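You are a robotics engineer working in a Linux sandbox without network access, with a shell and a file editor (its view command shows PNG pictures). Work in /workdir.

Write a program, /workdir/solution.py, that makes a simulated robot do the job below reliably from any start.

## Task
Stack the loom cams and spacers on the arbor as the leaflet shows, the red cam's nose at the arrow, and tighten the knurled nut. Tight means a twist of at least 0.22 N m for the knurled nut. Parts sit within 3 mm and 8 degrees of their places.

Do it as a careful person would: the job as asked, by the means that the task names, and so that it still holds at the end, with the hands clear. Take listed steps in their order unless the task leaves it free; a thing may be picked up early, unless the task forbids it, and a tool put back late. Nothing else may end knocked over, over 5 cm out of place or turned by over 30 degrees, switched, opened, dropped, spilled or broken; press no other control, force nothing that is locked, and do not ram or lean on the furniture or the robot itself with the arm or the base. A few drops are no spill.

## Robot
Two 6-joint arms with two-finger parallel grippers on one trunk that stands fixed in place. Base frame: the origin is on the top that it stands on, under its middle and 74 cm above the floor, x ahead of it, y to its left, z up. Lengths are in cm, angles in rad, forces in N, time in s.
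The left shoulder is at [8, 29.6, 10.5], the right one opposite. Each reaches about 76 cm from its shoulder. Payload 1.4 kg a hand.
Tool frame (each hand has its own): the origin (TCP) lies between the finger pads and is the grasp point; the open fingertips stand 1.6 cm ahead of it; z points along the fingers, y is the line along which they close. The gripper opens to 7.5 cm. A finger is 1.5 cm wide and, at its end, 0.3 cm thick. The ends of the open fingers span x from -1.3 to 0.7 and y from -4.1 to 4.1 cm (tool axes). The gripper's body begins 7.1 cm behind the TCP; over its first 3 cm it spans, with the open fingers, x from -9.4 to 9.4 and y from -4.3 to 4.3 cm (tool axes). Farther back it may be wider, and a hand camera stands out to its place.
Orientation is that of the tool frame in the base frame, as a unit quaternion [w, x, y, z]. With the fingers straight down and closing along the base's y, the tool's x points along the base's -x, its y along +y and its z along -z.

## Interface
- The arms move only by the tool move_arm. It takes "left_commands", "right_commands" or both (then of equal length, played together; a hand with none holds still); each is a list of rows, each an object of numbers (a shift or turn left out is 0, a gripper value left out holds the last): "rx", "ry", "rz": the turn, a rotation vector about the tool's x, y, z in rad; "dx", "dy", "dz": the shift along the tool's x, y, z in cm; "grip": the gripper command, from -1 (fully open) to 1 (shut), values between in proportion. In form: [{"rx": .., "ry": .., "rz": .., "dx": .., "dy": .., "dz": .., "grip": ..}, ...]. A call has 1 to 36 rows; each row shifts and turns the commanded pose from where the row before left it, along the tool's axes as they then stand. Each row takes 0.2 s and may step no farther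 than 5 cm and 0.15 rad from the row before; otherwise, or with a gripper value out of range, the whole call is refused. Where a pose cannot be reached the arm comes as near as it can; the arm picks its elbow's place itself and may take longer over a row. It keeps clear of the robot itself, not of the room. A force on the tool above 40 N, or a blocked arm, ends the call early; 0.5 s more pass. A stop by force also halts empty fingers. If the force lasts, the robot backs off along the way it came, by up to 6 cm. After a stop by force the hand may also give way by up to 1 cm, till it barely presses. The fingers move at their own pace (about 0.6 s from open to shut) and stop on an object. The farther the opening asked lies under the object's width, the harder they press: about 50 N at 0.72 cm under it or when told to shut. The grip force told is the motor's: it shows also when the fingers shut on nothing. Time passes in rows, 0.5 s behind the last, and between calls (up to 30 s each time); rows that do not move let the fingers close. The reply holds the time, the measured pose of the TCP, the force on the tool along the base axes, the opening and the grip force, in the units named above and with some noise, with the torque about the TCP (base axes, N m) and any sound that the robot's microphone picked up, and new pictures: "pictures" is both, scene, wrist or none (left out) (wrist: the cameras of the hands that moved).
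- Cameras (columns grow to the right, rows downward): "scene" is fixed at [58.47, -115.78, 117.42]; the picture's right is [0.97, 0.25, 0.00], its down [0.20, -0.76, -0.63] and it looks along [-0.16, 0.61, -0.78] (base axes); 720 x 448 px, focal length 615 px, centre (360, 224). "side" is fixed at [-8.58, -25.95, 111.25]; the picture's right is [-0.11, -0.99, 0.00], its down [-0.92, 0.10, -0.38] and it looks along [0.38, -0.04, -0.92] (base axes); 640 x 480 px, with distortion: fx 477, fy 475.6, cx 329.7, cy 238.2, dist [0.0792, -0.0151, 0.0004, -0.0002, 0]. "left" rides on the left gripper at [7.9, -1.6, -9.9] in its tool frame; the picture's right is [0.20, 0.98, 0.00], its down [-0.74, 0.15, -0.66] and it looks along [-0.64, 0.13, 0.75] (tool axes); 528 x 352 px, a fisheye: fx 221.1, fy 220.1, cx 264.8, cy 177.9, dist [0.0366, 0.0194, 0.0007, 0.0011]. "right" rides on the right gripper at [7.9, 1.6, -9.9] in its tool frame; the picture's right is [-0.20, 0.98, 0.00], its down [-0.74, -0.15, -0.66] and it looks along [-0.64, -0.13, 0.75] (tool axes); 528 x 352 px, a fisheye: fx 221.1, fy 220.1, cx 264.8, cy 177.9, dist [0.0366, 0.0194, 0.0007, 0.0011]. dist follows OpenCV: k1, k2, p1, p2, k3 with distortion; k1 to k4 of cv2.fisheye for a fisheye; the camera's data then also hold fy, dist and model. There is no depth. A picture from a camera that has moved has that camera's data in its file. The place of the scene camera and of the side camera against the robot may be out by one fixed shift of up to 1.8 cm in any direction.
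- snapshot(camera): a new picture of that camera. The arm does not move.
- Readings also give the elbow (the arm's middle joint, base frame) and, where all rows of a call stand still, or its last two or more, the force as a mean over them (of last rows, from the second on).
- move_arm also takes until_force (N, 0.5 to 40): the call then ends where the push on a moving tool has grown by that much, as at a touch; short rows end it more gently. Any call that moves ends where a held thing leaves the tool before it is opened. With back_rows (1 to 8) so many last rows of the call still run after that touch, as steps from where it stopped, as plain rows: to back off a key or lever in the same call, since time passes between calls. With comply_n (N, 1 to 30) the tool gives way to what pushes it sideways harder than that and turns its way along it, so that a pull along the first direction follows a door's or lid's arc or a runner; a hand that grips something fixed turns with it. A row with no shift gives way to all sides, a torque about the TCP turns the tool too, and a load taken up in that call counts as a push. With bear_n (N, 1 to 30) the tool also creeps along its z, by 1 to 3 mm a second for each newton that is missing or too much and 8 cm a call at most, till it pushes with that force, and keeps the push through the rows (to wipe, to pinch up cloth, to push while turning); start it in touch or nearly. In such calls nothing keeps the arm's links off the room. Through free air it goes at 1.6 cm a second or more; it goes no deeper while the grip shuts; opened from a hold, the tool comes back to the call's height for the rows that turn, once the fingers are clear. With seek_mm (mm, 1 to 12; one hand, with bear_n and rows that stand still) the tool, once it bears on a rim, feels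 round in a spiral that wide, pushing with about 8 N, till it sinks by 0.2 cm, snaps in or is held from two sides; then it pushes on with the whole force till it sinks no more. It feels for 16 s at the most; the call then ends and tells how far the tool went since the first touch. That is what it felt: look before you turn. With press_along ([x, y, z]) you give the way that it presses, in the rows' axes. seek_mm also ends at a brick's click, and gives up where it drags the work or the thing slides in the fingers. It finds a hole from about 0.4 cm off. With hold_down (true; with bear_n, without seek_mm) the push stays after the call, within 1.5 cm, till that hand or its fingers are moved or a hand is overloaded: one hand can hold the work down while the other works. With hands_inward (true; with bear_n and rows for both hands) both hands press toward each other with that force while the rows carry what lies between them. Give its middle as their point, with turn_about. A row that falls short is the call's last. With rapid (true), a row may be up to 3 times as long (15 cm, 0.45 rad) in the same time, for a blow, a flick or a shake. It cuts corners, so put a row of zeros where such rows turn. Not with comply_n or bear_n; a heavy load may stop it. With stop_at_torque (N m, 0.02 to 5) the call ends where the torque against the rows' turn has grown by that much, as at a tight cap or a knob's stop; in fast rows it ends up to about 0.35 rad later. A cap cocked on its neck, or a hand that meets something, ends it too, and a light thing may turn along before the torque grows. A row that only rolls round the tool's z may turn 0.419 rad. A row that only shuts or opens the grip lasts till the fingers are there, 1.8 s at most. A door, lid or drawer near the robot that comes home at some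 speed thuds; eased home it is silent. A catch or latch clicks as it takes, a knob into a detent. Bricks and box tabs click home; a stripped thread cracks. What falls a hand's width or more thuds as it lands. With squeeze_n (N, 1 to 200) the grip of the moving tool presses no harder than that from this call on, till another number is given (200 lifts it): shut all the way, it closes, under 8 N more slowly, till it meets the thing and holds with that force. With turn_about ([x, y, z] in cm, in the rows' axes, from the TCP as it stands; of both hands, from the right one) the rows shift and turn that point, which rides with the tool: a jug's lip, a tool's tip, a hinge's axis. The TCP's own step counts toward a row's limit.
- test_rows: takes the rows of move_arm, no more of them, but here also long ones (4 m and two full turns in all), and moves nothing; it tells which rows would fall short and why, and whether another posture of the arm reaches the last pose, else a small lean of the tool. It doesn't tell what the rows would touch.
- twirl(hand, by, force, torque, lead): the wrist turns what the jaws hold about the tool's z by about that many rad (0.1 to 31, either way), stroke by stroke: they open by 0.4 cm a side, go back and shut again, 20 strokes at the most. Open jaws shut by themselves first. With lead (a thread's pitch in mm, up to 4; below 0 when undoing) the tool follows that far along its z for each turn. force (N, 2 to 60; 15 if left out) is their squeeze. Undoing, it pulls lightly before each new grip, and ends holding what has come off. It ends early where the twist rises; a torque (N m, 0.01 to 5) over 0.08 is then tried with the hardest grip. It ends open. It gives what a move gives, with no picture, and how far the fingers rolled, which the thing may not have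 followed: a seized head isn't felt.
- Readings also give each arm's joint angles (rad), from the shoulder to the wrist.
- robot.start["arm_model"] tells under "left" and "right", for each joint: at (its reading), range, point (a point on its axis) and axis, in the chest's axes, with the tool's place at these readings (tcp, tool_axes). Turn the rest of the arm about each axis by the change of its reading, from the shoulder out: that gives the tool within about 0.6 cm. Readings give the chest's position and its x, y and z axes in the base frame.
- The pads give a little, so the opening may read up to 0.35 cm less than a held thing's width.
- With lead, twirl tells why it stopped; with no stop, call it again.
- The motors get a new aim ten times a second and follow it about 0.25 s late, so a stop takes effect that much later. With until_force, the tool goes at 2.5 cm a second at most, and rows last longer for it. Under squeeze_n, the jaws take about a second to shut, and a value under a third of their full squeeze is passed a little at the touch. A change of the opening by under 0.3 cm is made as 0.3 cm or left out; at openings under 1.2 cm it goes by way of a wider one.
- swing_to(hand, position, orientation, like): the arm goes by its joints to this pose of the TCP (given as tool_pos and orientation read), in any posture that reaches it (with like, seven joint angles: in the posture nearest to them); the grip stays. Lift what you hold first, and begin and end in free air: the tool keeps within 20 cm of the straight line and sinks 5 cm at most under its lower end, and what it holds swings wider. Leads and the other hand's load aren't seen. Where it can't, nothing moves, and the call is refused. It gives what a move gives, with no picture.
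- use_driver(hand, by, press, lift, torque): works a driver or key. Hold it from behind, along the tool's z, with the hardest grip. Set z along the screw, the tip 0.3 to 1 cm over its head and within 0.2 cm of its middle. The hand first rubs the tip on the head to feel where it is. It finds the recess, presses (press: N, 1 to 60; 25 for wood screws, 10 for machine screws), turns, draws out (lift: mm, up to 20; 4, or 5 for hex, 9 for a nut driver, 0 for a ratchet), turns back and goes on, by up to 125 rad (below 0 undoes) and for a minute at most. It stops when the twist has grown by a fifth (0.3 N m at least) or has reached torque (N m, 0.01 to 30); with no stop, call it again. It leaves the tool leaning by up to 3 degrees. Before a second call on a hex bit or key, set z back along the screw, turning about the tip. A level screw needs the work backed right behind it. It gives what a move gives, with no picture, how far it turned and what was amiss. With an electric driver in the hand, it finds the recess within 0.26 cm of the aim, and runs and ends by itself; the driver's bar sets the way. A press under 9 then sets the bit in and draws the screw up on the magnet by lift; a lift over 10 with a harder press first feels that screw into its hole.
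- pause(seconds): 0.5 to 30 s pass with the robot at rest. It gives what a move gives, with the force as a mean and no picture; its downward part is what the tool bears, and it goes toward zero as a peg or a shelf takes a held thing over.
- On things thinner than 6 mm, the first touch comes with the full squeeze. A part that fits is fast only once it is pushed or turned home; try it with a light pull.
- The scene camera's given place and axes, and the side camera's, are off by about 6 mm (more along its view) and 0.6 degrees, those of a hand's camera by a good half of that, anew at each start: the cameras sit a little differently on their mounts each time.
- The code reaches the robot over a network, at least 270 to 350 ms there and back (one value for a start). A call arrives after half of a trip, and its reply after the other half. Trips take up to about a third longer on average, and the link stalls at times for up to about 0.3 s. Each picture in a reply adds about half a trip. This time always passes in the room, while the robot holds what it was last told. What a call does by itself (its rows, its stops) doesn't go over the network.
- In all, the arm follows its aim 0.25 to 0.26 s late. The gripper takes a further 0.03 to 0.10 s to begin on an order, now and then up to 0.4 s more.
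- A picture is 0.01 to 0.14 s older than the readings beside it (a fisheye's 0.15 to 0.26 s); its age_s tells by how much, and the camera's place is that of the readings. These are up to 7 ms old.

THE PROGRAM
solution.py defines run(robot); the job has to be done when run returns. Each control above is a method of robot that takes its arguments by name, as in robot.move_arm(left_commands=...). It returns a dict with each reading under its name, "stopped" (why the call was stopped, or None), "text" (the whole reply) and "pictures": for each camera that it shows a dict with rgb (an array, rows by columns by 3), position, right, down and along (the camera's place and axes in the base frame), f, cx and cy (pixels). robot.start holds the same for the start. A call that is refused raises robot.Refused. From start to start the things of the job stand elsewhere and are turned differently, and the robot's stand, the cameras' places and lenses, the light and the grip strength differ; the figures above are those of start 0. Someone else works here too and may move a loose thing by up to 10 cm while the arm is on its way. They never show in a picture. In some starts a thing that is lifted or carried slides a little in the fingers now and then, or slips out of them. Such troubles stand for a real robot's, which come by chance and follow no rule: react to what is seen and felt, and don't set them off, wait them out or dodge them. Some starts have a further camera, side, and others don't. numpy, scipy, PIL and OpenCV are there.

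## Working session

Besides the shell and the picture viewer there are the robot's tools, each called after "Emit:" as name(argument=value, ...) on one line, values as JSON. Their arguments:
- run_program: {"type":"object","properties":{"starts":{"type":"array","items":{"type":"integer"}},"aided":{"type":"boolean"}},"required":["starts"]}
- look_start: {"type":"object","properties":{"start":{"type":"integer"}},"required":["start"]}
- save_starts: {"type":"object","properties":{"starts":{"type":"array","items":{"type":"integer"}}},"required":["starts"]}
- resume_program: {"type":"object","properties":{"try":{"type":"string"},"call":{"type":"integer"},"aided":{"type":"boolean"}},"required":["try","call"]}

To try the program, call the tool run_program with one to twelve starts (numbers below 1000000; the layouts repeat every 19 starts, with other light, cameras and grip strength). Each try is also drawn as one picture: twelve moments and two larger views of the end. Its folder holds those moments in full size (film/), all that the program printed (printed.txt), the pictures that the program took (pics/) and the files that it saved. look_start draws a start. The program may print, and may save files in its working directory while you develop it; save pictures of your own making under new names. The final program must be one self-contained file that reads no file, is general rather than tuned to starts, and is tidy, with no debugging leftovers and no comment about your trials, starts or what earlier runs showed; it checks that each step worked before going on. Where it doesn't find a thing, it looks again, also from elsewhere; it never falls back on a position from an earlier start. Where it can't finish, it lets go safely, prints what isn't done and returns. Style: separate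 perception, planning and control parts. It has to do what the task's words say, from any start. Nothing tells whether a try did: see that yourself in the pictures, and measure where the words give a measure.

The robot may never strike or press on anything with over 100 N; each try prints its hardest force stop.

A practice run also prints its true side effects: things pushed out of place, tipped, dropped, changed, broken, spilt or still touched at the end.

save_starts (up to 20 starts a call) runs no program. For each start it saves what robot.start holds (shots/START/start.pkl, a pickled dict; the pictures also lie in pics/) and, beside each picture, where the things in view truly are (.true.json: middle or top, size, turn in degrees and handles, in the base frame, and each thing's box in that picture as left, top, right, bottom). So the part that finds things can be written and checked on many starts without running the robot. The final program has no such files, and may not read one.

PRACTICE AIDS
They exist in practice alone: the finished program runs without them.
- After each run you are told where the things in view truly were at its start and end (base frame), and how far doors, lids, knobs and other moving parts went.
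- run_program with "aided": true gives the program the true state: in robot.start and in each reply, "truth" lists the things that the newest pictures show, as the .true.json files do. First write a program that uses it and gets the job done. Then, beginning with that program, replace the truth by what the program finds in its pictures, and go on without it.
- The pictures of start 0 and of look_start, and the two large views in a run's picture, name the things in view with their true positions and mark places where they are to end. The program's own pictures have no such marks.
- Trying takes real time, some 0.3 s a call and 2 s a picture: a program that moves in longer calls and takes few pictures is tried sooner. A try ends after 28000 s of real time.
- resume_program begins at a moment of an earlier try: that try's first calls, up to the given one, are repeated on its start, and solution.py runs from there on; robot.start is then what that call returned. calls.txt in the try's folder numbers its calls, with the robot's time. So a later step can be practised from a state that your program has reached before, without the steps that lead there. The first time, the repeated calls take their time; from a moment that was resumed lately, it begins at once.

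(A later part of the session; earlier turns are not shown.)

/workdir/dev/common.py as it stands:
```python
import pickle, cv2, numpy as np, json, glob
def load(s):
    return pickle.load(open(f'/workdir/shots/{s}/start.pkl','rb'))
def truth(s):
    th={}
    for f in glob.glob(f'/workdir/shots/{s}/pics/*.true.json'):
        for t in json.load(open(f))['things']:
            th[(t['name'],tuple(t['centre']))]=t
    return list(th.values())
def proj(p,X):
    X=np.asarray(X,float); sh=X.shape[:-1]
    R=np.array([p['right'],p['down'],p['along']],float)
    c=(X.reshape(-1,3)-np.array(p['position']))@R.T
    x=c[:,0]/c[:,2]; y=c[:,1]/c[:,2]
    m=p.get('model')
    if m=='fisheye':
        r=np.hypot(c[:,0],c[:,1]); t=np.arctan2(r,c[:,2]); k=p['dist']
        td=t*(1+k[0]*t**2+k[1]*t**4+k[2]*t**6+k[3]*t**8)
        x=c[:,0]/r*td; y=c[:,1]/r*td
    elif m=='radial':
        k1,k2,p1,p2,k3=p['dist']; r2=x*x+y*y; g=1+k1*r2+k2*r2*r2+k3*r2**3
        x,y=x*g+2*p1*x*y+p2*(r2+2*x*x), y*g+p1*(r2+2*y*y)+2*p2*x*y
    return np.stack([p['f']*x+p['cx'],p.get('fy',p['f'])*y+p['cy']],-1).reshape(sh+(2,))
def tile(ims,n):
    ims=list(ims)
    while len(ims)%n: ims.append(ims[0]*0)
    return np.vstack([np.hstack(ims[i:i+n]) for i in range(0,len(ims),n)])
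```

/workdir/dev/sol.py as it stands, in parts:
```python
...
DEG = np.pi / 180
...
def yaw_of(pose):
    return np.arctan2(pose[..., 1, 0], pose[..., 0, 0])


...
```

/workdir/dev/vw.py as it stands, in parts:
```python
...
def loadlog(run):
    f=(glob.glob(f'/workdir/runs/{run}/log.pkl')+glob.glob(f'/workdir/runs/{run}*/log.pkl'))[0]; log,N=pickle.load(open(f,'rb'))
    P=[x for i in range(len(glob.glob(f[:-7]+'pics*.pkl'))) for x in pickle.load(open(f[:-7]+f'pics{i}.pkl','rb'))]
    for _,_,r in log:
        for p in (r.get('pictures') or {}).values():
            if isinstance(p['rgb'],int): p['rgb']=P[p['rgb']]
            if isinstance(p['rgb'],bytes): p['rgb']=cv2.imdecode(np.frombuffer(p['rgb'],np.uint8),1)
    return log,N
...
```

```bash
cd /workdir/dev; export OMP_NUM_THREADS=1 OPENBLAS_NUM_THREADS=1; head -40 ../runs/033_start13/calls.txt | tr '\n' ';'; echo; head -5 ../runs/033_start13/say.txt | cut -c1-160; python - <<'E'
from off import *
log,N=loadlog('033_start13')
for j,(n,k,r) in enumerate(log[:30]):
    if n=='move_arm':
        h=list(k)[0].split('_')[0]; print(j,h,len(k[h+'_commands']),r[h+'_tool_pos'],r[h+'_force'],r['stopped'])
    else: print(j,n,k)
S=[n for n in N if n[1]=='state'][0]; print(S[0],'plate',S[2]['plate'][:2,3],'leaflet',S[2]['leaflet'][:2,3],yaw_of(S[2]['leaflet'])/DEG)
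E
```

```text
1 5.5 s move_arm;2 10.2 s move_arm;3 10.5 s snapshot;4 11.1 s snapshot;5 11.7 s snapshot;6 22.7 s move_arm;7 24.0 s move_arm;8 32.1 s move_arm;9 34.5 s move_arm;10 36.8 s move_arm;11 40.1 s move_arm;12 40.5 s snapshot;13 43.1 s move_arm;14 45.4 s move_arm;15 53.5 s move_arm;16 61.5 s move_arm;17 64.4 s move_arm;18 64.8 s snapshot;19 73.7 s move_arm;20 77.9 s move_arm;21 78.3 s snapshot;22 87.5 s move_arm;23 90.8 s move_arm;24 91.3 s snapshot;25 100.0 s move_arm;26 108.0 s move_arm;27 108.4 s snapshot;28 117.5 s move_arm;29 122.4 s move_arm;30 122.7 s snapshot;31 125.3 s snapshot;32 135.7 s move_arm;33 141.2 s move_arm;34 141.5 s snapshot;35 151.6 s move_arm;36 159.6 s move_arm;37 161.6 s move_arm;38 162.1 s snapshot;39 166.8 s move_arm;40 167.2 s snapshot;
40 t167 no flip
42 t171 plan red cam [43.36 29.89 -0.01] 0.21 False left 12.00 None
45 t178 sight red cam 1.00 1.00 [ 0.01 -0.    0.05  0.09  0.13  0.23] 0.04
47 t181 sight red cam 1.00 1.00 [-0.04  0.   -0.06  0.18  0.08  0.02] -0.02
47 t181 miss 1.80 [ 0.03 -0.08 -0.07]
0 start {}
1 left 19 [40.2, 29.22, 21.82] [0.4, -0.6, -1.6] None
2 left 19 [24.7, 19.18, 22.43] [2.6, -0.4, 2.5] None
3 snapshot {'camera': 'scene'}
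4 snapshot {'camera': 'left'}
5 snapshot {'camera': 'right'}
6 left 36 [1.63, 53.56, 22.57] [1.1, -0.3, 1.4] None
7 left 2 [1.0, 53.44, 22.53] [1.2, -0.4, 0.6] None
8 right 36 [31.15, 6.75, 19.79] [-0.9, -6.8, -2.0] None
9 right 7 [31.23, 9.62, 19.63] [3.8, -7.4, -3.4] None
10 right 7 [31.46, 9.3, 19.61] [2.7, 2.0, 1.6] None
11 right 12 [31.91, 14.55, 18.37] [1.0, -6.5, 2.3] None
12 snapshot {'camera': 'right'}
13 right 7 [31.65, 14.8, 18.23] [-0.1, -11.8, 3.6] None
14 right 7 [31.95, 14.45, 18.35] [1.4, -3.0, -0.1] None
15 right 36 [29.58, -20.65, 21.27] [2.5, 1.4, 2.4] None
16 left 36 [30.43, 34.63, 18.17] [0.3, -0.1, 0.8] None
17 left 10 [31.15, 26.15, 17.53] [0.1, 1.2, 1.2] None
18 snapshot {'camera': 'left'}
19 left 36 [26.87, 16.02, 7.64] [0.8, 0.6, 1.9] None
20 left 17 [23.76, 15.18, 11.53] [1.0, -0.9, 0.0] None
21 snapshot {'camera': 'left'}
22 left 36 [32.58, 27.24, 18.68] [-0.2, -0.9, 1.3] None
23 left 12 [30.97, 29.87, 15.94] [0.4, -0.1, 1.3] None
24 snapshot {'camera': 'left'}
25 left 36 [26.18, 29.79, 15.44] [-2.2, 1.1, -3.0] None
26 left 36 [32.36, 22.42, 16.83] [2.3, -1.2, 0.7] None
27 snapshot {'camera': 'left'}
28 left 36 [17.09, 52.11, 19.85] [0.1, -1.1, -1.3] None
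29 left 20 [1.87, 54.47, 22.11] [0.2, -0.6, -1.9] None
40 plate [33.55 22.81] leaflet [58.11 21.66] -127.70374206276497
```

View /workdir/runs/033_start13/film.png

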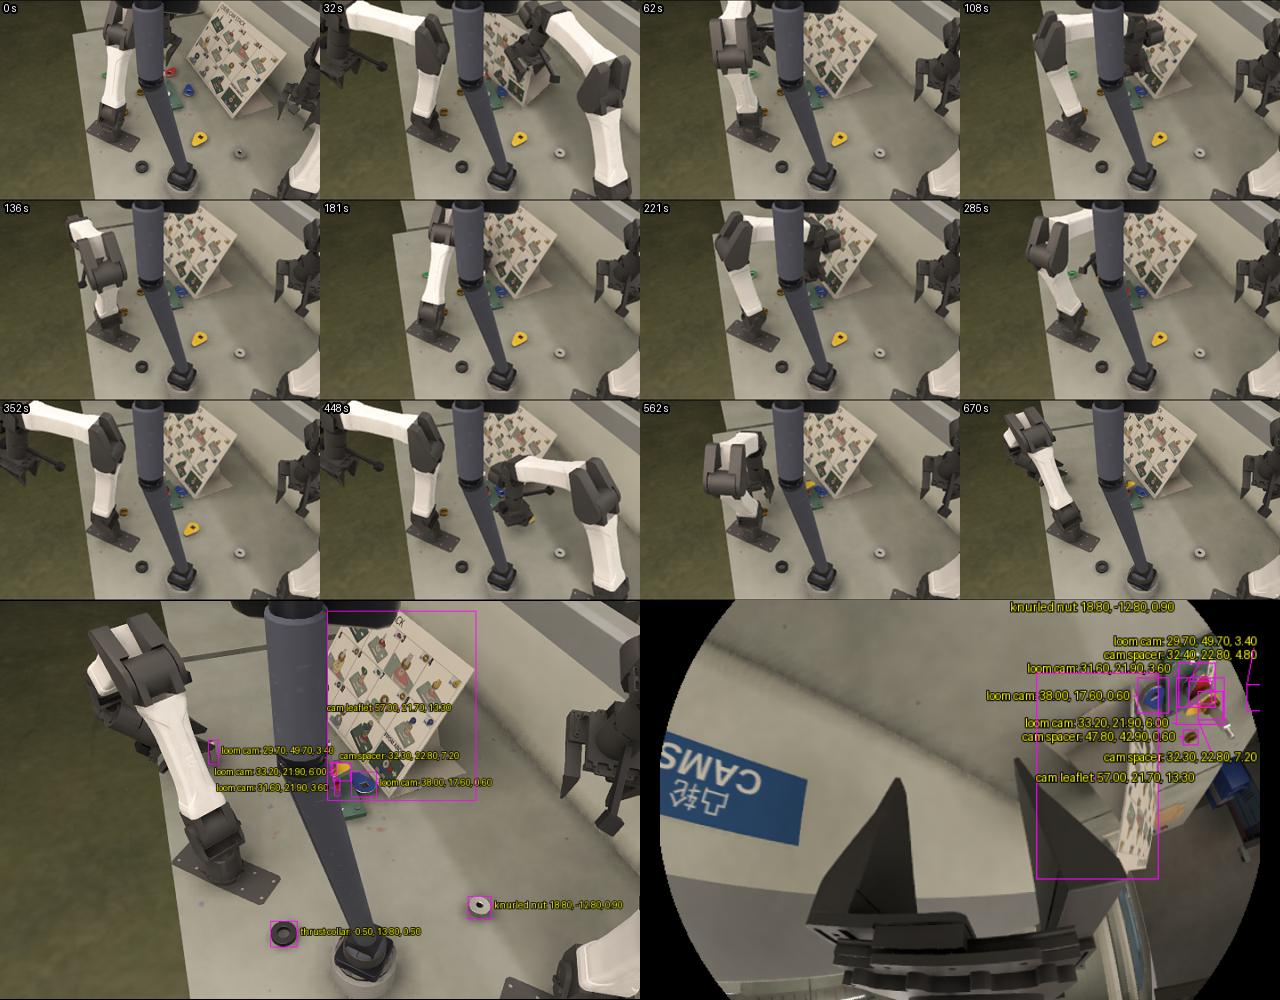

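```bash
cd /workdir; ls dev dev/src; wc -l dev/src/*; cat dev/src/f_job.py
```

```text
dev:
build.py
cal1.py
cal2.pkl
cal2.py
cal3.pkl
cal3.py
cal4.pkl
cal4.py
common.py
e1.py
e2.py
e3.py
e4.py
e5.py
e6.py
e7.py
e8.py
e9.py
ed.py
endyaw.py
final.py
fing.py
fing2.py
fing3.py
hm.py
lint.py
obst.py
off.py
rec.py
sc.py
show.py
sol.py
src
src_024
src_025
src_025pre
src_026
src_027pre
src_028
src_029
src_033
sv.py
t_13.py
t_2093.py
t_abs.py
t_arb.py
t_arb2.py
t_ba.py
t_body.py
t_body2.py
t_body3.py
t_body4.py
t_body5.py
t_body6.py
t_body7.py
t_bore.py
t_cal.py
t_cal2.py
t_det.py
t_false.py
t_flip.py
t_foot.py
t_grasp.py
t_kal.py
t_kin.py
t_leaf.py
t_leaf2.py
t_leaf3.py
t_leaf4.py
t_lf.py
t_lost.py
t_n120.py
t_noside.py
t_nut.py
t_nut2.py
t_nutdown.py
t_odd0.py
t_odd1.py
t_odd2.py
t_odd3.py
t_odd4.py
t_oor.py
t_plate.py
t_play.py
t_reach.py
t_rest.py
t_ring.py
t_ring2.py
t_ring3.py
t_ring4.py
t_ring5.py
t_search.py
t_slide.py
t_slip.py
t_stand.py
t_stand2.py
t_strain.py
t_tilt.py
t_way.py
t_way2.py
t_way3.py
t_wind.py
vis0.py
vw.py
x1.py
x2.py
x3.py
x4.py
xlib.py

dev/src:
a_head.py
b_see.py
c_kin.py
d_plan.py
e_ctl.py
f_job.py
g_job.py
   193 dev/src/a_head.py
   499 dev/src/b_see.py
   301 dev/src/c_kin.py
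   291 dev/src/d_plan.py
   141 dev/src/e_ctl.py
   178 dev/src/f_job.py
   470 dev/src/g_job.py
  2073 total


@contextmanager
def carrying_on(occasion):
    """Reports a trouble that need not stop the work."""
    try:
        yield
    except Trouble as trouble:
        print(f"{occasion}: {trouble}.")


class Cell:
    """The two arms, the cameras and what they have shown of the bench."""

    def __init__(self, robot):
        self.robot, self.world, self.rng = robot, World(), np.random.default_rng(0)
        self.arms = [Arm(robot, hand) for hand in HANDS]
        self.calibration = Calibration(self.world, [arm.model for arm in self.arms])
        self.fixed_poses = {name: View.told_pose(picture) for name, picture in robot.start["pictures"].items()
                            if name not in HANDS}
        self.leaflet_trust = 0.0  # the best match of its print, and 1 more if that view was anchored on the plate

    def arm(self, hand):
        return self.arms[HANDS.index(hand)]

    def other(self, arm):
        return self.arms[arm is self.arms[0]]

    def obstacles(self, arm):
        return [self.world.TABLE] + self.world.obstacles() + self.other(arm).solids()

    def travel(self, arm, goal):
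        """Moves an arm round all obstacles, with the other one out of the way."""
        if goal is not arm.rest:
            self.park(self.other(arm))
        corners = plan_path(arm.model, arm.angles, goal, arm.spheres(), self.obstacles(arm), self.rng)
        arm.aim = arm.angles
        arm.follow(arm.swing(corners[1:]))

    def park(self, arm):
        if not arm.parked:
            self.travel(arm, arm.rest)

    def view(self, camera, picture=None):
        picture = picture or self.robot.snapshot(camera=camera)["pictures"][camera]
        occluders = self.world.MAST + [solid for arm in self.arms for solid in arm.solids()]
        if camera not in HANDS:
            return View(picture, self.fixed_poses[camera], occluders, (25, 0))
        arm = self.arm(camera)
        return View(picture, arm.tool @ arm.model.mount, occluders, arm.tool[:3, 3])

    def look(self, arm):
        """A new view of a hand's camera, and whether it showed the plate and so served the calibration."""
        self.calibration.forget(arm.model, arm.angles)
        view = self.view(arm.hand)
        plate_seen = self.calibration.update(arm.model, arm.angles, view.behind(arm.load_solids()))
        if plate_seen:
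            view = self.view(arm.hand, view.lens)
        if self.leaflet_trust < 0.65 + plate_seen:
            self.note_leaflet(view, plate_seen)
        return view, plate_seen

    def look_at(self, target, distance, arms, roll=None, directions=(UP,)):
        """Brings the best placed of these arms to where its camera has a good view of the target."""
        plans = []
        for arm in arms:
            now = arm.angles if roll is None else np.r_[arm.angles[:5], roll]
            obstacles = [self.world.TABLE] + self.world.obstacles() + self.other(arm).solids_at_rest()
            plan = plan_look(arm.model, now, target, distance, directions, arm.spheres(), obstacles, self.rng)
            if plan:
                plans.append((plan[0] + length(target - arm.model.nominal.base) / 10, plan[1], arm))
        if not plans:
            return None
        _, angles, arm = cheapest(plans)
        self.travel(arm, angles)
        return arm

    def note_parts(self, view, sought=None):
        world = self.world
        view = view.behind(world.arbor()[2:] + ([world.leaflet_solid()] if world.leaflet is not None else []))
        centre, half_size = (view.eye, CLOSE_RANGE - 4) if view.on_hand else (world.plate[:3, 3], 62)
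        fallen = sought if sought in world.fallen else None
        world.note(find_parts(view, centre, half_size, world.resting_height, fallen), view)

    def overview(self):
        """Looks at the whole bench with the fixed cameras, with both arms out of the way."""
        for arm in self.arms:
            self.park(arm)
        views = [self.view(camera) for camera in self.fixed_poses]
        for camera, view in zip(self.fixed_poses, views):
            fit = fit_outline(view, PLATE_OUTLINE, self.world.plate, doubts(1.5, 1.5, 1e-3, 1e-4, 1e-4, 0.03), 12)
            anchored = fit.support > 0.5 and fit.in_sight > 0.3
            if anchored:
                view.pose = self.fixed_poses[camera] = shifted(view.pose, (self.world.plate - fit.pose)[:3, 3])
            self.note_leaflet(view, anchored)
        for view in views:
            self.note_parts(view)

    def note_leaflet(self, view, anchored):
        """Notes where the leaflet stands.  A view that is not anchored on the plate may be out by some cm."""
        pose, match = find_leaflet(view, self.world.plate @ flat_pose(0, 31), (22, 10, 16 * DEG))
        if match > 0.5 and match + anchored > self.leaflet_trust:
            self.world.leaflet, self.leaflet_trust = pose, match + anchored

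    def note_bench(self, pictures):
        """Notes the plate and the leaflet, if the cameras' pictures show them; missing pictures are taken."""
        views = [self.view(camera, pictures.get(camera)) for camera in (*self.fixed_poses, *HANDS)]
        fits = [fit for fit in map(find_plate, views) if fit and fit.support > 0.55 and fit.in_sight > 0.25]
        if fits:
            pose = max(fits, key=lambda fit: fit.support * fit.in_sight ** 0.5).pose
            self.world.plate = flat_pose(*pose[:2, 3], yaw_of(pose))
            for view in views[:len(self.fixed_poses)]:
                self.note_leaflet(view, anchored=False)

    def find_bench(self):
        """Finds the plate; while it is hidden, the hands look about, drawn in and keeping between the shoulders."""
        self.note_bench(self.robot.start["pictures"])
        for inward, arm in itertools.product(np.array([30, 60, 15, 45]) * DEG, self.arms):
            if self.world.plate is None:
                with carrying_on("On looking for the plate"):
                    lifted = raised(arm.tool, max(SAFE_HEIGHT - arm.tool[2, 3], 0))
                    arm.reach(arm.model.tool(leaned(arm.model, lifted, np.eye(4), 40 * DEG)[0]), 0.5)
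                    self.travel(arm, drawn_in(arm.model, -inward * arm.model.nominal.side, 22, -17 * DEG))
                self.note_bench({})
        if self.world.plate is None:
            raise Trouble("no camera shows the base plate")

    def calibrate_camera(self, arm):
        """Learns from the open fingers how the hand's camera sits on its mount."""
        view = self.view(arm.hand, self.robot.start["pictures"][arm.hand])
        view.occluders = []
        fit = fit_outline(view, FINGER_OUTLINE, arm.tool, doubts(0.3, 0.3, 0.3, 0.006, 0.006, 0.006), 12)
        if fit.support > 0.4:
            arm.model.mount = inverse(fit.pose) @ view.pose

    def calibrate_arm(self, arm):
        """Looks at the plate from several postures, and returns how many of them showed it."""
        sightings = 0
        for roll in (0, -2.5, 2.5, 0):
            with carrying_on("On looking at the plate"):
                if self.look_at(self.world.plate[:3, 3] + (*self.rng.normal(0, 3, 2), 4), 24, [arm], roll):
                    sightings += self.look(arm)[1]
        return sightings

    def prepare(self):
        """Finds the bench's fixtures and calibrates the hands' cameras and the arms."""
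        world = self.world
        for arm in self.arms:
            self.calibrate_camera(arm)
        self.find_bench()
        for arm in self.arms:
            arm.rest = plan_rest(arm.model, arm.angles, arm.spheres(), world.obstacles(), world.plate)
        far_first = sorted(self.arms, key=lambda arm: -length(world.plate[:3, 3] - arm.model.nominal.base))
        if not sum(self.calibrate_arm(arm) for arm in far_first):
            raise Trouble("the hands' cameras do not show the base plate")

    def find(self, kind):
        """A part of this kind that a hand's camera has just seen from close by."""
        world = self.world
        places = [world.plate[:3, 3]] + [transform(world.plate, (x, y, 0)) for x in (0, 18, -18, 36, -36, 52, -52)
                                         for y in (14, -4, -22)]
        for place in (None, None, *places, None, None):
            for _ in range(4):
                part = world.likeliest(kind)
                if part is None:
                    break
                world.parts.remove(part)
                arm = self.look_at(part.middle, 17, self.arms, directions=part.best_seen_from())
                if arm:
                    self.note_parts(self.look(arm)[0], kind)
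                    seen = world.likeliest(kind, near=part.pose)
                    if seen:
                        return seen
            if place is None:
                self.overview()
            elif arm := self.look_at(place, 24, self.arms):
                self.note_parts(self.look(arm)[0], kind)
        raise NotFound(f"no {kind.name} is to be found")
```

```bash
cd /workdir; cat dev/src/a_head.py dev/src/c_kin.py
```

```text
"""Stack the loom cams and spacers on the arbor as the leaflet shows and tighten the knurled nut.

The file has three parts.  PERCEPTION finds the base plate, the leaflet and the loose parts by fitting their
outlines to the pictures.  PLANNING holds the arm kinematics, the obstacles and the choice of grasps and paths.
CONTROL drives the soft arms by feedback and works through the leaflet's steps, checking each of them.

Lengths are in cm and angles in rad.  A pose is a 4 x 4 matrix.  A part's frame lies in its underside, on its
bore's axis, with x towards a cam's nose.  The plate's frame lies on the table, under the arbor, with x along
the arrow.
"""
import copy
import itertools
from contextlib import contextmanager
from dataclasses import astuple, dataclass, field, replace

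import cv2
import numpy as np
from scipy.ndimage import gaussian_filter1d, maximum_filter
from scipy.sparse.csgraph import dijkstra
from scipy.spatial import ConvexHull
from scipy.spatial.transform import Rotation

DEG = np.pi / 180
UP = np.array([0, 0, 1.0])
HANDS = ("left", "right")


@dataclass(frozen=True)
class Kind:
    """A sort of part: radius of its round body, height, radius (or half width) of its bore."""
    name: str
    radius: float
    height: float
    bore: float
    is_cam: bool = False


RED, YELLOW, GREEN, BLUE = (Kind(f"{colour} cam", 2.3, 1.2, 0.82, is_cam=True)
                            for colour in ("red", "yellow", "green", "blue"))
SPACER = Kind("spacer", 1.7, 1.2, 1.08)
COLLAR = Kind("thrust collar", 2.1, 1.0, 1.07)
NUT = Kind("knurled nut", 1.75, 1.8, 0.5)
UPTURNED_NUT = replace(NUT, bore=0.58)  # it shows the boss and the countersink of its underside
KINDS = (RED, YELLOW, GREEN, BLUE, SPACER, COLLAR, NUT)
NOSE_CENTRE, NOSE_RADIUS = 3.53, 1.15
FLANK = np.arccos((RED.radius - NOSE_RADIUS) / NOSE_CENTRE)  # the bearing that a cam's straight flank faces
BOSS_RADIUS = 1.42

# The leaflet's steps from the bottom up, with each cam's nose counted anticlockwise from the arrow.
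STEPS = ((RED, 0), (SPACER, 0), (YELLOW, 90 * DEG), (SPACER, 0), (GREEN, 180 * DEG), (SPACER, 0),
         (BLUE, 270 * DEG), (COLLAR, 0), (NUT, 0))

PLATE_HALF, PLATE_TOP = (8.415, 5.43), 1.4
HUB_TOP, SHANK_HALF, SHANK_TOP, STUD_TOP = 3.0, 0.7, 12.2, 14.0
LEAFLET_HALF, LEAFLET_HEIGHT, LEAFLET_LEAN = (21, 9.65), 26.5, 30 * DEG
FINGERTIP, FULL_OPENING = 1.6, 7.5


class Trouble(Exception):
    """A step did not work out; the message says what was seen or felt."""


class NotFound(Trouble):
    """A search of the whole bench did not turn up the part."""


# ======================================================================================================================
# Geometry
# ======================================================================================================================

def turn(axis, angle):
    """Rotation matrices about a coordinate axis (0, 1 or 2), for one angle or an array of them."""
    angle = np.asarray(angle, float)
    i, j = (axis + 1) % 3, (axis + 2) % 3
    matrix = np.zeros(angle.shape + (3, 3))
    matrix[..., axis, axis] = 1
    matrix[..., i, i] = matrix[..., j, j] = np.cos(angle)
    matrix[..., j, i] = np.sin(angle)
    matrix[..., i, j] = -np.sin(angle)
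    return matrix


def make_pose(rotation, position):
    rotation = np.asarray(rotation, float)
    pose = np.zeros(rotation.shape[:-2] + (4, 4))
    pose[..., :3, :3], pose[..., :3, 3], pose[..., 3, 3] = rotation, position, 1
    return pose


def flat_pose(x, y, yaw=0.0, z=0.0):
    return make_pose(turn(2, yaw), (x, y, z))


def inverse(pose):
    return np.linalg.inv(pose)


def read_pose(readings, hand):
    w, x, y, z = readings[f"{hand}_orientation"]
    return make_pose(Rotation.from_quat([x, y, z, w]).as_matrix(), readings[f"{hand}_tool_pos"])


def transform(pose, points):
    return np.asarray(points, float) @ np.swapaxes(pose[..., :3, :3], -1, -2) + (
        pose[..., None, :3, 3] if pose.ndim > 2 else pose[:3, 3])


def shifted(pose, offset):
    moved = pose.copy()
    moved[..., :3, 3] += offset
    return moved


def raised(pose, height):
    return shifted(pose, (0, 0, height))


def displaced(pose, twist):
    """The pose shifted by twist[:3] and turned about its own origin by twist[3:], both along the outer axes."""
    twist = np.asarray(twist, float)
    rotation = Rotation.from_rotvec(twist[..., 3:].reshape(-1, 3)).as_matrix().reshape(twist.shape[:-1] + (3, 3))
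    return make_pose(rotation @ pose[..., :3, :3], pose[..., :3, 3] + twist[..., :3])


def twist_between(start, end):
    """The twist for which displaced(start, twist) is end."""
    rotation = Rotation.from_matrix(end[..., :3, :3] @ np.swapaxes(start[..., :3, :3], -1, -2))
    return np.concatenate([end[..., :3, 3] - start[..., :3, 3], rotation.as_rotvec()], -1)


def yaw_of(pose):
    return np.arctan2(pose[..., 1, 0], pose[..., 0, 0])


def tilt_of(pose):
    return np.arccos(np.clip(pose[..., 2, 2], -1, 1))


def length(vectors):
    return np.linalg.norm(vectors, axis=-1)


def gap(a, b):
    """Distance between two poses as seen from above."""
    return length(a[..., :2, 3] - b[..., :2, 3])


def bearing(angle):
    angle = np.asarray(angle, float)
    return np.stack([np.cos(angle), np.sin(angle), 0 * angle], -1)


def arc(radius, z=0.0, centre=(0, 0), start=0.0, end=2 * np.pi, pieces=32):
    return radius * bearing(np.linspace(start, end, pieces + 1)) + (*centre, z)


def rectangle(left, right, front, back, z=0.0):
    return np.array([(right, front, z), (right, back, z), (left, back, z), (left, front, z), (right, front, z)])


def prism(foot, height):
    return np.vstack([foot, foot + (0, 0, height)])


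def rod(start, end, radius):
    """Corner points round a rod with rounded ends."""
    start, axis = np.asarray(start, float), np.subtract(end, start)
    ring = arc(1.04 * radius, pieces=10)
    corners = np.vstack([prism(ring, length(axis)), prism(0.5 * ring - (0, 0, radius), length(axis) + 2 * radius)])
    return start + Rotation.align_vectors([axis], [(0, 0, 1)])[0].apply(corners)


class Solid:
    """The convex hull of some points, as an obstacle or as a thing that hides others."""

    def __init__(self, corners):
        planes = np.unique(ConvexHull(corners).equations.round(6), axis=0)
        self.normals, self.offsets = planes[:, :3].T, planes[:, 3]
        self.low, self.high = np.min(corners, 0), np.max(corners, 0)

    def distance(self, points):
        """Never more than the true distance; negative inside."""
        return (points @ self.normals + self.offsets).max(-1)

    def hides(self, eye, points, margin):
        """Whether the solid, grown by the margin, lies between the eye and each point."""
        rays, middle = points - eye, (self.low + self.high) / 2 - eye
        slack = middle @ middle - (length(self.high - self.low) / 2 + margin) ** 2
        hidden = (rays @ middle) ** 2 > slack * np.einsum("...i,...i", rays, rays)
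        height, rate = eye @ self.normals + self.offsets - margin, rays[hidden] @ self.normals + 1e-9
        shares = -height / rate
        hidden[hidden] = shares.max(-1, where=rate < 0, initial=0) < shares.min(-1, where=rate > 0, initial=1)
        return hidden

# ======================================================================================================================
# PLANNING
# ======================================================================================================================

class Kinematics:
    """Closed-form model of one arm.

    Its six angles are: the arm's bearing, the upper arm's lean, the bend of the elbow, the bend of the wrist, the
    wrist's side lean and the tool's roll.  They differ from the joint readings only by sign and offset.
    """
    JOINTS = [0, 1, 3, 4, 5, 6]

    def __init__(self, start, hand):
        model, chest = start["arm_model"][hand], np.array(start["chest position"])
        points, axes = np.array(model["point"])[self.JOINTS] + chest, np.array(model["axis"])[self.JOINTS]
        tool = make_pose(Rotation.from_matrix(np.array(model["tool_axes"]).T).as_matrix(), model["tcp"] + chest)
        wrist = points[5] + axes[5] * ((points[4] - points[5]) @ axes[5])
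        self.side = 1 if hand == "left" else -1
        self.base = np.r_[points[0, :2], points[1, 2]]
        self.shoulder_offset = length(points[1] - self.base)
        self.links = length(np.diff([points[1], points[2], points[3], wrist], axis=0))
        self.wrist_in_tool = transform(inverse(tool), wrist)
        reference = self.angles(tool)
        self.signs = np.sign((self.jacobian(reference)[3:].T * axes).sum(1))
        self.offsets = reference - self.signs * np.array(model["at"])[self.JOINTS]
        self.limits = np.sort(self.offsets + self.signs * np.array(model["range"])[self.JOINTS].T, axis=0)
        self.limits[int(self.side < 0), 0] = -1.9 * self.side  # farther inward the arm would meet the trunk

    def from_readings(self, readings):
        return self.offsets + self.signs * np.array(readings)[self.JOINTS]

    def skeleton(self, angles):
        """Shoulder, elbow, wrist bend and wrist centre, and the tool's pose."""
        angles = np.asarray(angles, float)
        out, leans = bearing(angles[..., :1]), np.cumsum(angles[..., 1:4], -1)[..., None]
        links = self.links[:, None] * (np.sin(leans) * out + np.cos(leans) * (0, 0, 1))
        points = self.base + np.cumsum(np.concatenate([self.shoulder_offset * out, links], -2), -2)
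        wrist = turn(0, angles[..., 4]) @ turn(2, angles[..., 5])
        rotation = turn(2, angles[..., 0]) @ turn(1, leans[..., 2, 0]) @ wrist
        return points, make_pose(rotation, points[..., 3, :] - rotation @ self.wrist_in_tool)

    def tool(self, angles):
        return self.skeleton(angles)[1]

    def angles(self, tool):
        """The elbow-up angles for tool poses; NaN where the arm is too short."""
        wrist = tool[..., :3, :3] @ self.wrist_in_tool + tool[..., :3, 3] - self.base
        azimuth = np.arctan2(wrist[..., 1], wrist[..., 0])
        local = turn(2, -azimuth) @ tool[..., :3, :3]
        lean = np.arctan2(local[..., 0, 2], local[..., 2, 2]) % (2 * np.pi)
        upper, fore, hand = self.links
        out = length(wrist[..., :2]) - self.shoulder_offset - hand * np.sin(lean)
        up = wrist[..., 2] - hand * np.cos(lean)
        with np.errstate(invalid="ignore"):
            elbow = np.arccos((out ** 2 + up ** 2 - upper ** 2 - fore ** 2) / (2 * upper * fore))
        shoulder = np.arctan2(out, up) - np.arctan2(fore * np.sin(elbow), upper + fore * np.cos(elbow))
        return np.stack([azimuth, shoulder, elbow, lean - shoulder - elbow, -np.arcsin(local[..., 1, 2]),
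                         np.arctan2(local[..., 1, 0], local[..., 1, 1])], -1)

    def jacobian(self, angles):
        """The tool's twist (rows) for a change of each angle (columns)."""
        angles = np.asarray(angles, float)[..., None, :]
        return np.swapaxes(twist_between(self.tool(angles), self.tool(angles + 1e-4 * np.eye(6))), -1, -2) / 1e-4

    def leeway(self, angles):
        """How far the nearest joint is from its end; negative out of reach."""
        room = np.minimum(angles - self.limits[0], self.limits[1] - angles)
        room[..., 2] = np.minimum(room[..., 2], (angles[..., 2] - 0.12) / 2)
        return np.nan_to_num(room, nan=-1.0).min(-1)


class ArmModel:
    """One arm as it really stands, for given readings of its angles: its calibration and the room that it takes."""
    # Spheres round the hand, as x, y, z and radius in the tool's frame; a finger's y follows from the opening.
    FINGER = np.array([(0.35, 1.3, 0.3), (-0.3, 1.2, 0.3), (0.3, 0.3, 0.45), (-0.9, 0.2, 0.45), (0.2, -1.4, 0.7),
                       (-0.8, -1.4, 0.7), (-1.8, -1.5, 0.7), (0.1, -3.6, 1.1), (-1.5, -3.6, 1.1), (-3.0, -3.7, 1.1),
                       (-0.3, -6.2, 1.6), (-3, -6.4, 1.6), (-5.6, -7.2, 1.6), (-8, -7.2, 1.6)])
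    PALM = np.array([(x, y, -8.6, 1.6) for x in (-7.9, -4.6, -1.3) for y in (-3, 0, 3)]
                    + [(-4.5, 0, -12, 3.2), (-4.5, 0, -16, 3.6)])
    CAMERA = np.array([(8.5, -1.7, -10.6, 1.8), (5.5, -1.3, -11.7, 0.9), (3, -0.9, -12.5, 0.9),
                       (0.5, -0.5, -13.3, 0.9)])
    FOOT_BOX = prism(rectangle(-4.1, 4.1, -10.9, 10.9), 7)  # the robot keeps its hands out of this box round each foot
    MIDDLE = np.array([0, 0.3, 1.5, 1.3, 0, 0])  # a usual posture, from which the joints' errors of gain are counted

    def __init__(self, start, hand):
        self.hand, self.nominal = hand, Kinematics(start, hand)
        self.mount = inverse(read_pose(start, hand)) @ View.told_pose(start["pictures"][hand])
        self.errors = np.zeros((4, 6))  # each joint's lasting offset, passing offset and gain, and the tool's twist
        own, other = (self.nominal.base * (1, side, 0) for side in (1, -1))
        self.foot = Solid(prism(arc(4.2, pieces=16), 7) + own)
        self.barred = [Solid(self.FOOT_BOX + own), Solid(self.FOOT_BOX + other),
                       Solid(prism(arc(8.4, pieces=16), 13) + other)]
        self.setbacks = []  # angles at which the work went wrong, to be shunned

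    def true_angles(self, angles, errors):
        return angles + errors[..., 0, :] + errors[..., 1, :] + errors[..., 2, :] * (angles - self.MIDDLE)

    def tool(self, angles, errors=None):
        errors = self.errors if errors is None else errors
        return self.nominal.tool(self.true_angles(angles, errors)) @ displaced(np.eye(4), errors[..., 3, :])

    def angles(self, tool):
        lasting, passing, gain, twist = self.errors
        true = self.nominal.angles(tool @ inverse(displaced(np.eye(4), twist)))
        return self.MIDDLE + (true - lasting - passing - self.MIDDLE) / (1 + gain)

    def hand_spheres(self, opening):
        x, z, radius = self.FINGER.T
        fingers = [np.c_[x, side * (opening / 2 + 0.9 * radius), z, radius] for side in (1, -1)]
        return np.vstack(fingers + [self.body_spheres()])

    def body_spheres(self):
        return np.vstack([self.PALM, self.CAMERA * (1, self.nominal.side, 1, 1)])

    def joints(self, angles):
        """Shoulder, elbow, wrist bend, wrist centre, and the motor that stands out from the wrist."""
        points = self.nominal.skeleton(self.true_angles(angles, self.errors))[0]
        outward = np.cross(points[..., 3, :] - points[..., 2, :], bearing(angles[..., 0] + np.pi / 2))
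        return np.concatenate([points, points[..., 3:, :] + 0.62 * outward[..., None, :]], -2)

    def solids(self, angles, opening):
        """The arm as an obstacle for the other one, and as the cameras see it."""
        shoulder, elbow, bend, _, motor = self.joints(angles)
        finger = np.array([(-0.6, 0, 1.3), (0.7, 0, 1.6), (0.7, 0.3, 1.6), (-0.6, 0.3, 1.3),
                           (-5.6, 0, -6), (1.3, 0, -6), (1.3, 2, -5.6), (-5.6, 2, -6)]) + (0, opening / 2, 0)
        palm, drive = prism(rectangle(-9.6, 0.6, -5.5, 5.5, -10.2), 3.9), rod((-4.4, 0, -11), (-4.4, 0, -17), 3.4)
        camera = rod((-1, 0, -13.6), (8.2, -1.7 * self.nominal.side, -10.6), 1.6)
        hand = [transform(self.tool(angles), piece) for piece in (finger, finger * (1, -1, 1), palm, drive, camera)]
        links = [rod(shoulder, elbow, 4.3), rod(elbow, bend, 5.5), rod(bend, motor, 4.2)]
        return [self.foot] + [Solid(corners) for corners in links + hand]

    def clearance(self, angles, spheres, obstacles):
        """For rows of angles: how near (up to 5 cm) the arm and the spheres on its tool come to obstacles or to it."""
        joints = self.joints(angles)
        shoulder, elbow = joints[:, :1], joints[:, 1:2]
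        on_tool = transform(self.tool(angles), spheres[:, :3])
        along = np.clip(((on_tool - shoulder) * (elbow - shoulder)).sum(-1) / self.nominal.links[0] ** 2, 0, 1)
        own = np.min([length(on_tool - shoulder - along[..., None] * (elbow - shoulder)) - 4.5]
                     + [solid.distance(on_tool) for solid in self.barred], 0)
        nearest = np.minimum((own - spheres[:, 3]).min(1), 5)
        on_arm = [joints[:, link] + share * (joints[:, link + 1] - joints[:, link])
                  for link in (0, 1) for share in (0.4, 0.6, 0.8, 1)]
        centres = np.concatenate([on_tool, np.stack(on_arm + [joints[:, 4]], 1)], 1)
        radii = np.r_[spheres[:, 3], [4.5] * 8, 3.8]
        low, high = (centres - radii[:, None]).min(1) - 5, (centres + radii[:, None]).max(1) + 5
        for solid in obstacles:
            near = ((low < solid.high) & (high > solid.low)).all(1)
            nearest[near] = np.minimum(nearest[near], (solid.distance(centres[near]) - radii).min(1))
        return nearest

    def setback_costs(self, angles):
        return sum(4 * np.exp(-(length((angles - setback) * JOINT_SWEEP) / 12) ** 2) for setback in self.setbacks)


class Calibration:
    """A Kalman filter for the plate's place and the errors of both arms, fed by the hands' pictures of the plate."""
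    ARM_SPREADS = np.array([np.array([1.0, 1.5, 1.5, 2.3, 1.8, 1.8]) * DEG, [0.2 * DEG] * 6, [0.012] * 6,
                            [0.3, 0.3, 0.3, 0.01, 0.01, 0.01]])

    def __init__(self, world, models):
        self.world, self.models, self.last_angles = world, models, {}
        self.covariance = doubts(1.5, 1.5, 1.5 * DEG, *np.tile(self.ARM_SPREADS.ravel(), 2))

    @staticmethod
    def states(model):
        return 3 + 24 * HANDS.index(model.hand) + np.arange(24)

    def forget(self, model, angles):
        """The passing offsets fade as the arm moves."""
        way = length((angles - self.last_angles.get(model.hand, angles)) * JOINT_SWEEP)
        kept, passing = 0.8 * np.exp(-way / 15), self.states(model)[6:12]
        self.last_angles[model.hand] = angles
        model.errors[1] *= kept
        self.covariance[passing] *= kept
        self.covariance[:, passing] *= kept
        self.covariance[passing, passing] += (1 - kept ** 2) * self.ARM_SPREADS[1] ** 2

    def slopes(self, model, angles):
        """How the plate would seem to move, as a twist in its own axes, for a change of each state."""
        plate, nudged = self.world.plate, model.errors + 1e-4 * np.eye(24).reshape(24, 4, 6)
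        seeming = inverse(plate) @ model.tool(angles) @ inverse(model.tool(angles, nudged)) @ plate
        slopes = np.zeros((6, len(self.covariance)))
        slopes[[0, 1, 5], [0, 1, 2]] = 1
        slopes[:, self.states(model)] = twist_between(np.eye(4), seeming).T / 1e-4
        return slopes

    def update(self, model, angles, view):
        """Learns from a picture taken at these angles; tells whether it showed the plate."""
        world, slopes = self.world, self.slopes(model, angles)
        if length(view.eye - world.plate[:3, 3]) > 55:
            return False
        doubt = slopes @ self.covariance @ slopes.T
        spread = np.sqrt(doubt[0, 0] + doubt[1, 1])
        fit = fit_outline(view.behind(world.arbor(0.25)[2:]), PLATE_OUTLINE, world.plate, doubt,
                          (0.3 + 1.5 * min(spread, 0.7)) * view.pixels_per_cm(world.plate[:3, 3]))
        if fit.in_sight > 0.2 and fit.support < 0.75:
            fit = find_plate(view) or fit
        if fit.in_sight < 0.2 or fit.support < 0.5:
            return False
        view = view.behind(World(fit.pose, stack=world.stack).arbor(0.25)[2:])
        fit = fit_outline(view, PLATE_OUTLINE + ARBOR_OUTLINE, world.plate, doubt, 4, fit.pose)
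        if fit.support < 0.7:
            return False
        gain = self.covariance @ slopes.T @ np.linalg.inv(doubt)
        change = gain @ twist_between(np.eye(4), inverse(world.plate) @ fit.pose)
        self.covariance -= gain @ (doubt - fit.covariance) @ gain.T
        world.move(world.plate @ flat_pose(*change[:3]) @ inverse(world.plate))
        for each in self.models:
            each.errors += change[self.states(each)].reshape(4, 6)
        return True


def part_solid(kind, pose, inset=0.0):
    return Solid(transform(pose, prism(rim(kind, inset, inset)[::2], kind.height - 2 * inset)))


@dataclass
class World:
    """What is known of the bench."""
    plate: np.ndarray = None
    leaflet: np.ndarray = None
    parts: list = field(default_factory=list)
    stack: list = field(default_factory=list)
    fallen: set = field(default_factory=set)  # the kinds of which a part may no longer lie flat and upright

    TABLE = Solid(prism(rectangle(-150, 150, -150, 150, -50), 50))
    MAST = [Solid(prism(arc(5.3, centre=(0.5, 0), pieces=16), 4.6)),
            Solid(prism(arc(3.9, centre=(0.3, 0), pieces=12), 10)),
            Solid(rod((0.5, 0, 10), (-15.5, 0, 55), 2.6)), Solid(rod((-15.5, 0, 55), (-15.5, 0, 90), 2.6))]

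    def move(self, correction):
        self.plate = correction @ self.plate
        self.leaflet = None if self.leaflet is None else correction @ self.leaflet
        for part in self.parts:
            part.pose = correction @ part.pose

    def note(self, found, view):
        """Takes in the parts that a view showed, and forgets those that a hand's camera should have shown."""
        def in_plain_sight(part):
            ray = view.eye - part.pose[:3, 3]
            return (view.on_hand and length(ray) < min(CLOSE_RANGE, 1.7 * ray[2])
                    and view.sees(transform(part.pose, arc(1.5, part.kind.height, pieces=6))).all())

        self.parts = [part for part in self.parts if not in_plain_sight(part)]
        for new in found:
            rivals = [old for old in self.parts
                      if old.overlaps(new) or old.kind.name == new.kind.name and gap(old.pose, new.pose) < 3.2]
            if all(new.trust > old.trust for old in rivals):
                self.parts = [old for old in self.parts if old not in rivals] + [new]

    def likeliest(self, kind, near=None):
        """The part of this kind to go for; with near, only one that was clearly seen there from close by."""
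        parts = [part for part in self.parts if part.kind.name == kind.name]
        if near is not None:
            parts = [part for part in parts if part.seen_closely and part.certainty > SURE and gap(part.pose, near) < 5]
        return max(parts, key=lambda part: min(part.certainty, 0.5) - gap(part.pose, self.plate) / 500, default=None)

    def leaflet_solid(self):
        """The leaflet, or all the room in which it may stand as long as it is not found."""
        width, depth = LEAFLET_HALF
        ridge = rectangle(-width, width, LEAFLET_HEIGHT * np.tan(LEAFLET_LEAN) - depth, depth, LEAFLET_HEIGHT)
        wedge = np.vstack([rectangle(-width, width, -depth, depth), ridge])
        places = [self.leaflet] if self.leaflet is not None else [self.plate @ flat_pose(x, 26) for x in (-16, 16)]
        return Solid(np.vstack([transform(place, wedge) for place in places]))

    def obstacles(self, without=None):
        """All that stands on the table, with the wall and the room over the benches to either side."""
        if self.plate is None:
            return list(self.MAST)
        x, y = PLATE_HALF
        boxes = (prism(rectangle(-x, x, -y, y), PLATE_TOP + 0.2), prism(rectangle(-150, 150, 44, 60), 40),
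                 prism(rectangle(-150, -70, -34, 48), 27), prism(rectangle(70, 150, -34, 48), 27))
        fixed = [Solid(transform(self.plate, box)) for box in boxes] + [self.leaflet_solid()] + self.arbor()
        loose = [part for part in self.parts if part is not without and part.certainty > SURE]
        return self.MAST + fixed + [part_solid(part.kind, part.pose) for part in loose]

    def arbor(self, inset=0.0):
        """Flange, hub, shank, stud and what is stacked on them, each made smaller all round by the inset."""
        if self.plate is None:
            return []
        half = SHANK_HALF - inset
        pieces = (prism(arc(2.7, PLATE_TOP, pieces=12), 0.6), prism(arc(1.7, 2, pieces=12), HUB_TOP - 2),
                  prism(rectangle(-half, half, -half, half, HUB_TOP), SHANK_TOP - HUB_TOP - 2 * inset),
                  prism(arc(0.5 - inset, SHANK_TOP - 1, pieces=8), STUD_TOP - SHANK_TOP + 1 - 2 * inset))
        return ([Solid(transform(self.plate, corners)) for corners in pieces]
                + [part_solid(kind, self.place(step), inset / 2) for step, kind in enumerate(self.stack)])

    def place(self, step, z=None):
        """The pose of a step's part on the arbor: seated, or with its underside at the given height."""
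        seat = HUB_TOP + sum(kind.height for kind, _ in STEPS[:step])
        return self.plate @ flat_pose(0, 0, STEPS[step][1], seat if z is None else z)

    def resting_height(self, point):
        """The height of what a part would lie on there; NaN off the bench, under the leaflet and at the arbor."""
        x, y, _ = transform(inverse(self.plate), point)
        if abs(x) > 62 or not -33 < y < 45 or np.hypot(x, y) < 3.5:
            return np.nan
        if self.leaflet is not None and (abs(transform(inverse(self.leaflet), point)[:2]) < LEAFLET_HALF).all():
            return np.nan
        return PLATE_TOP if abs(x) < PLATE_HALF[0] and abs(y) < PLATE_HALF[1] else 0.0
```

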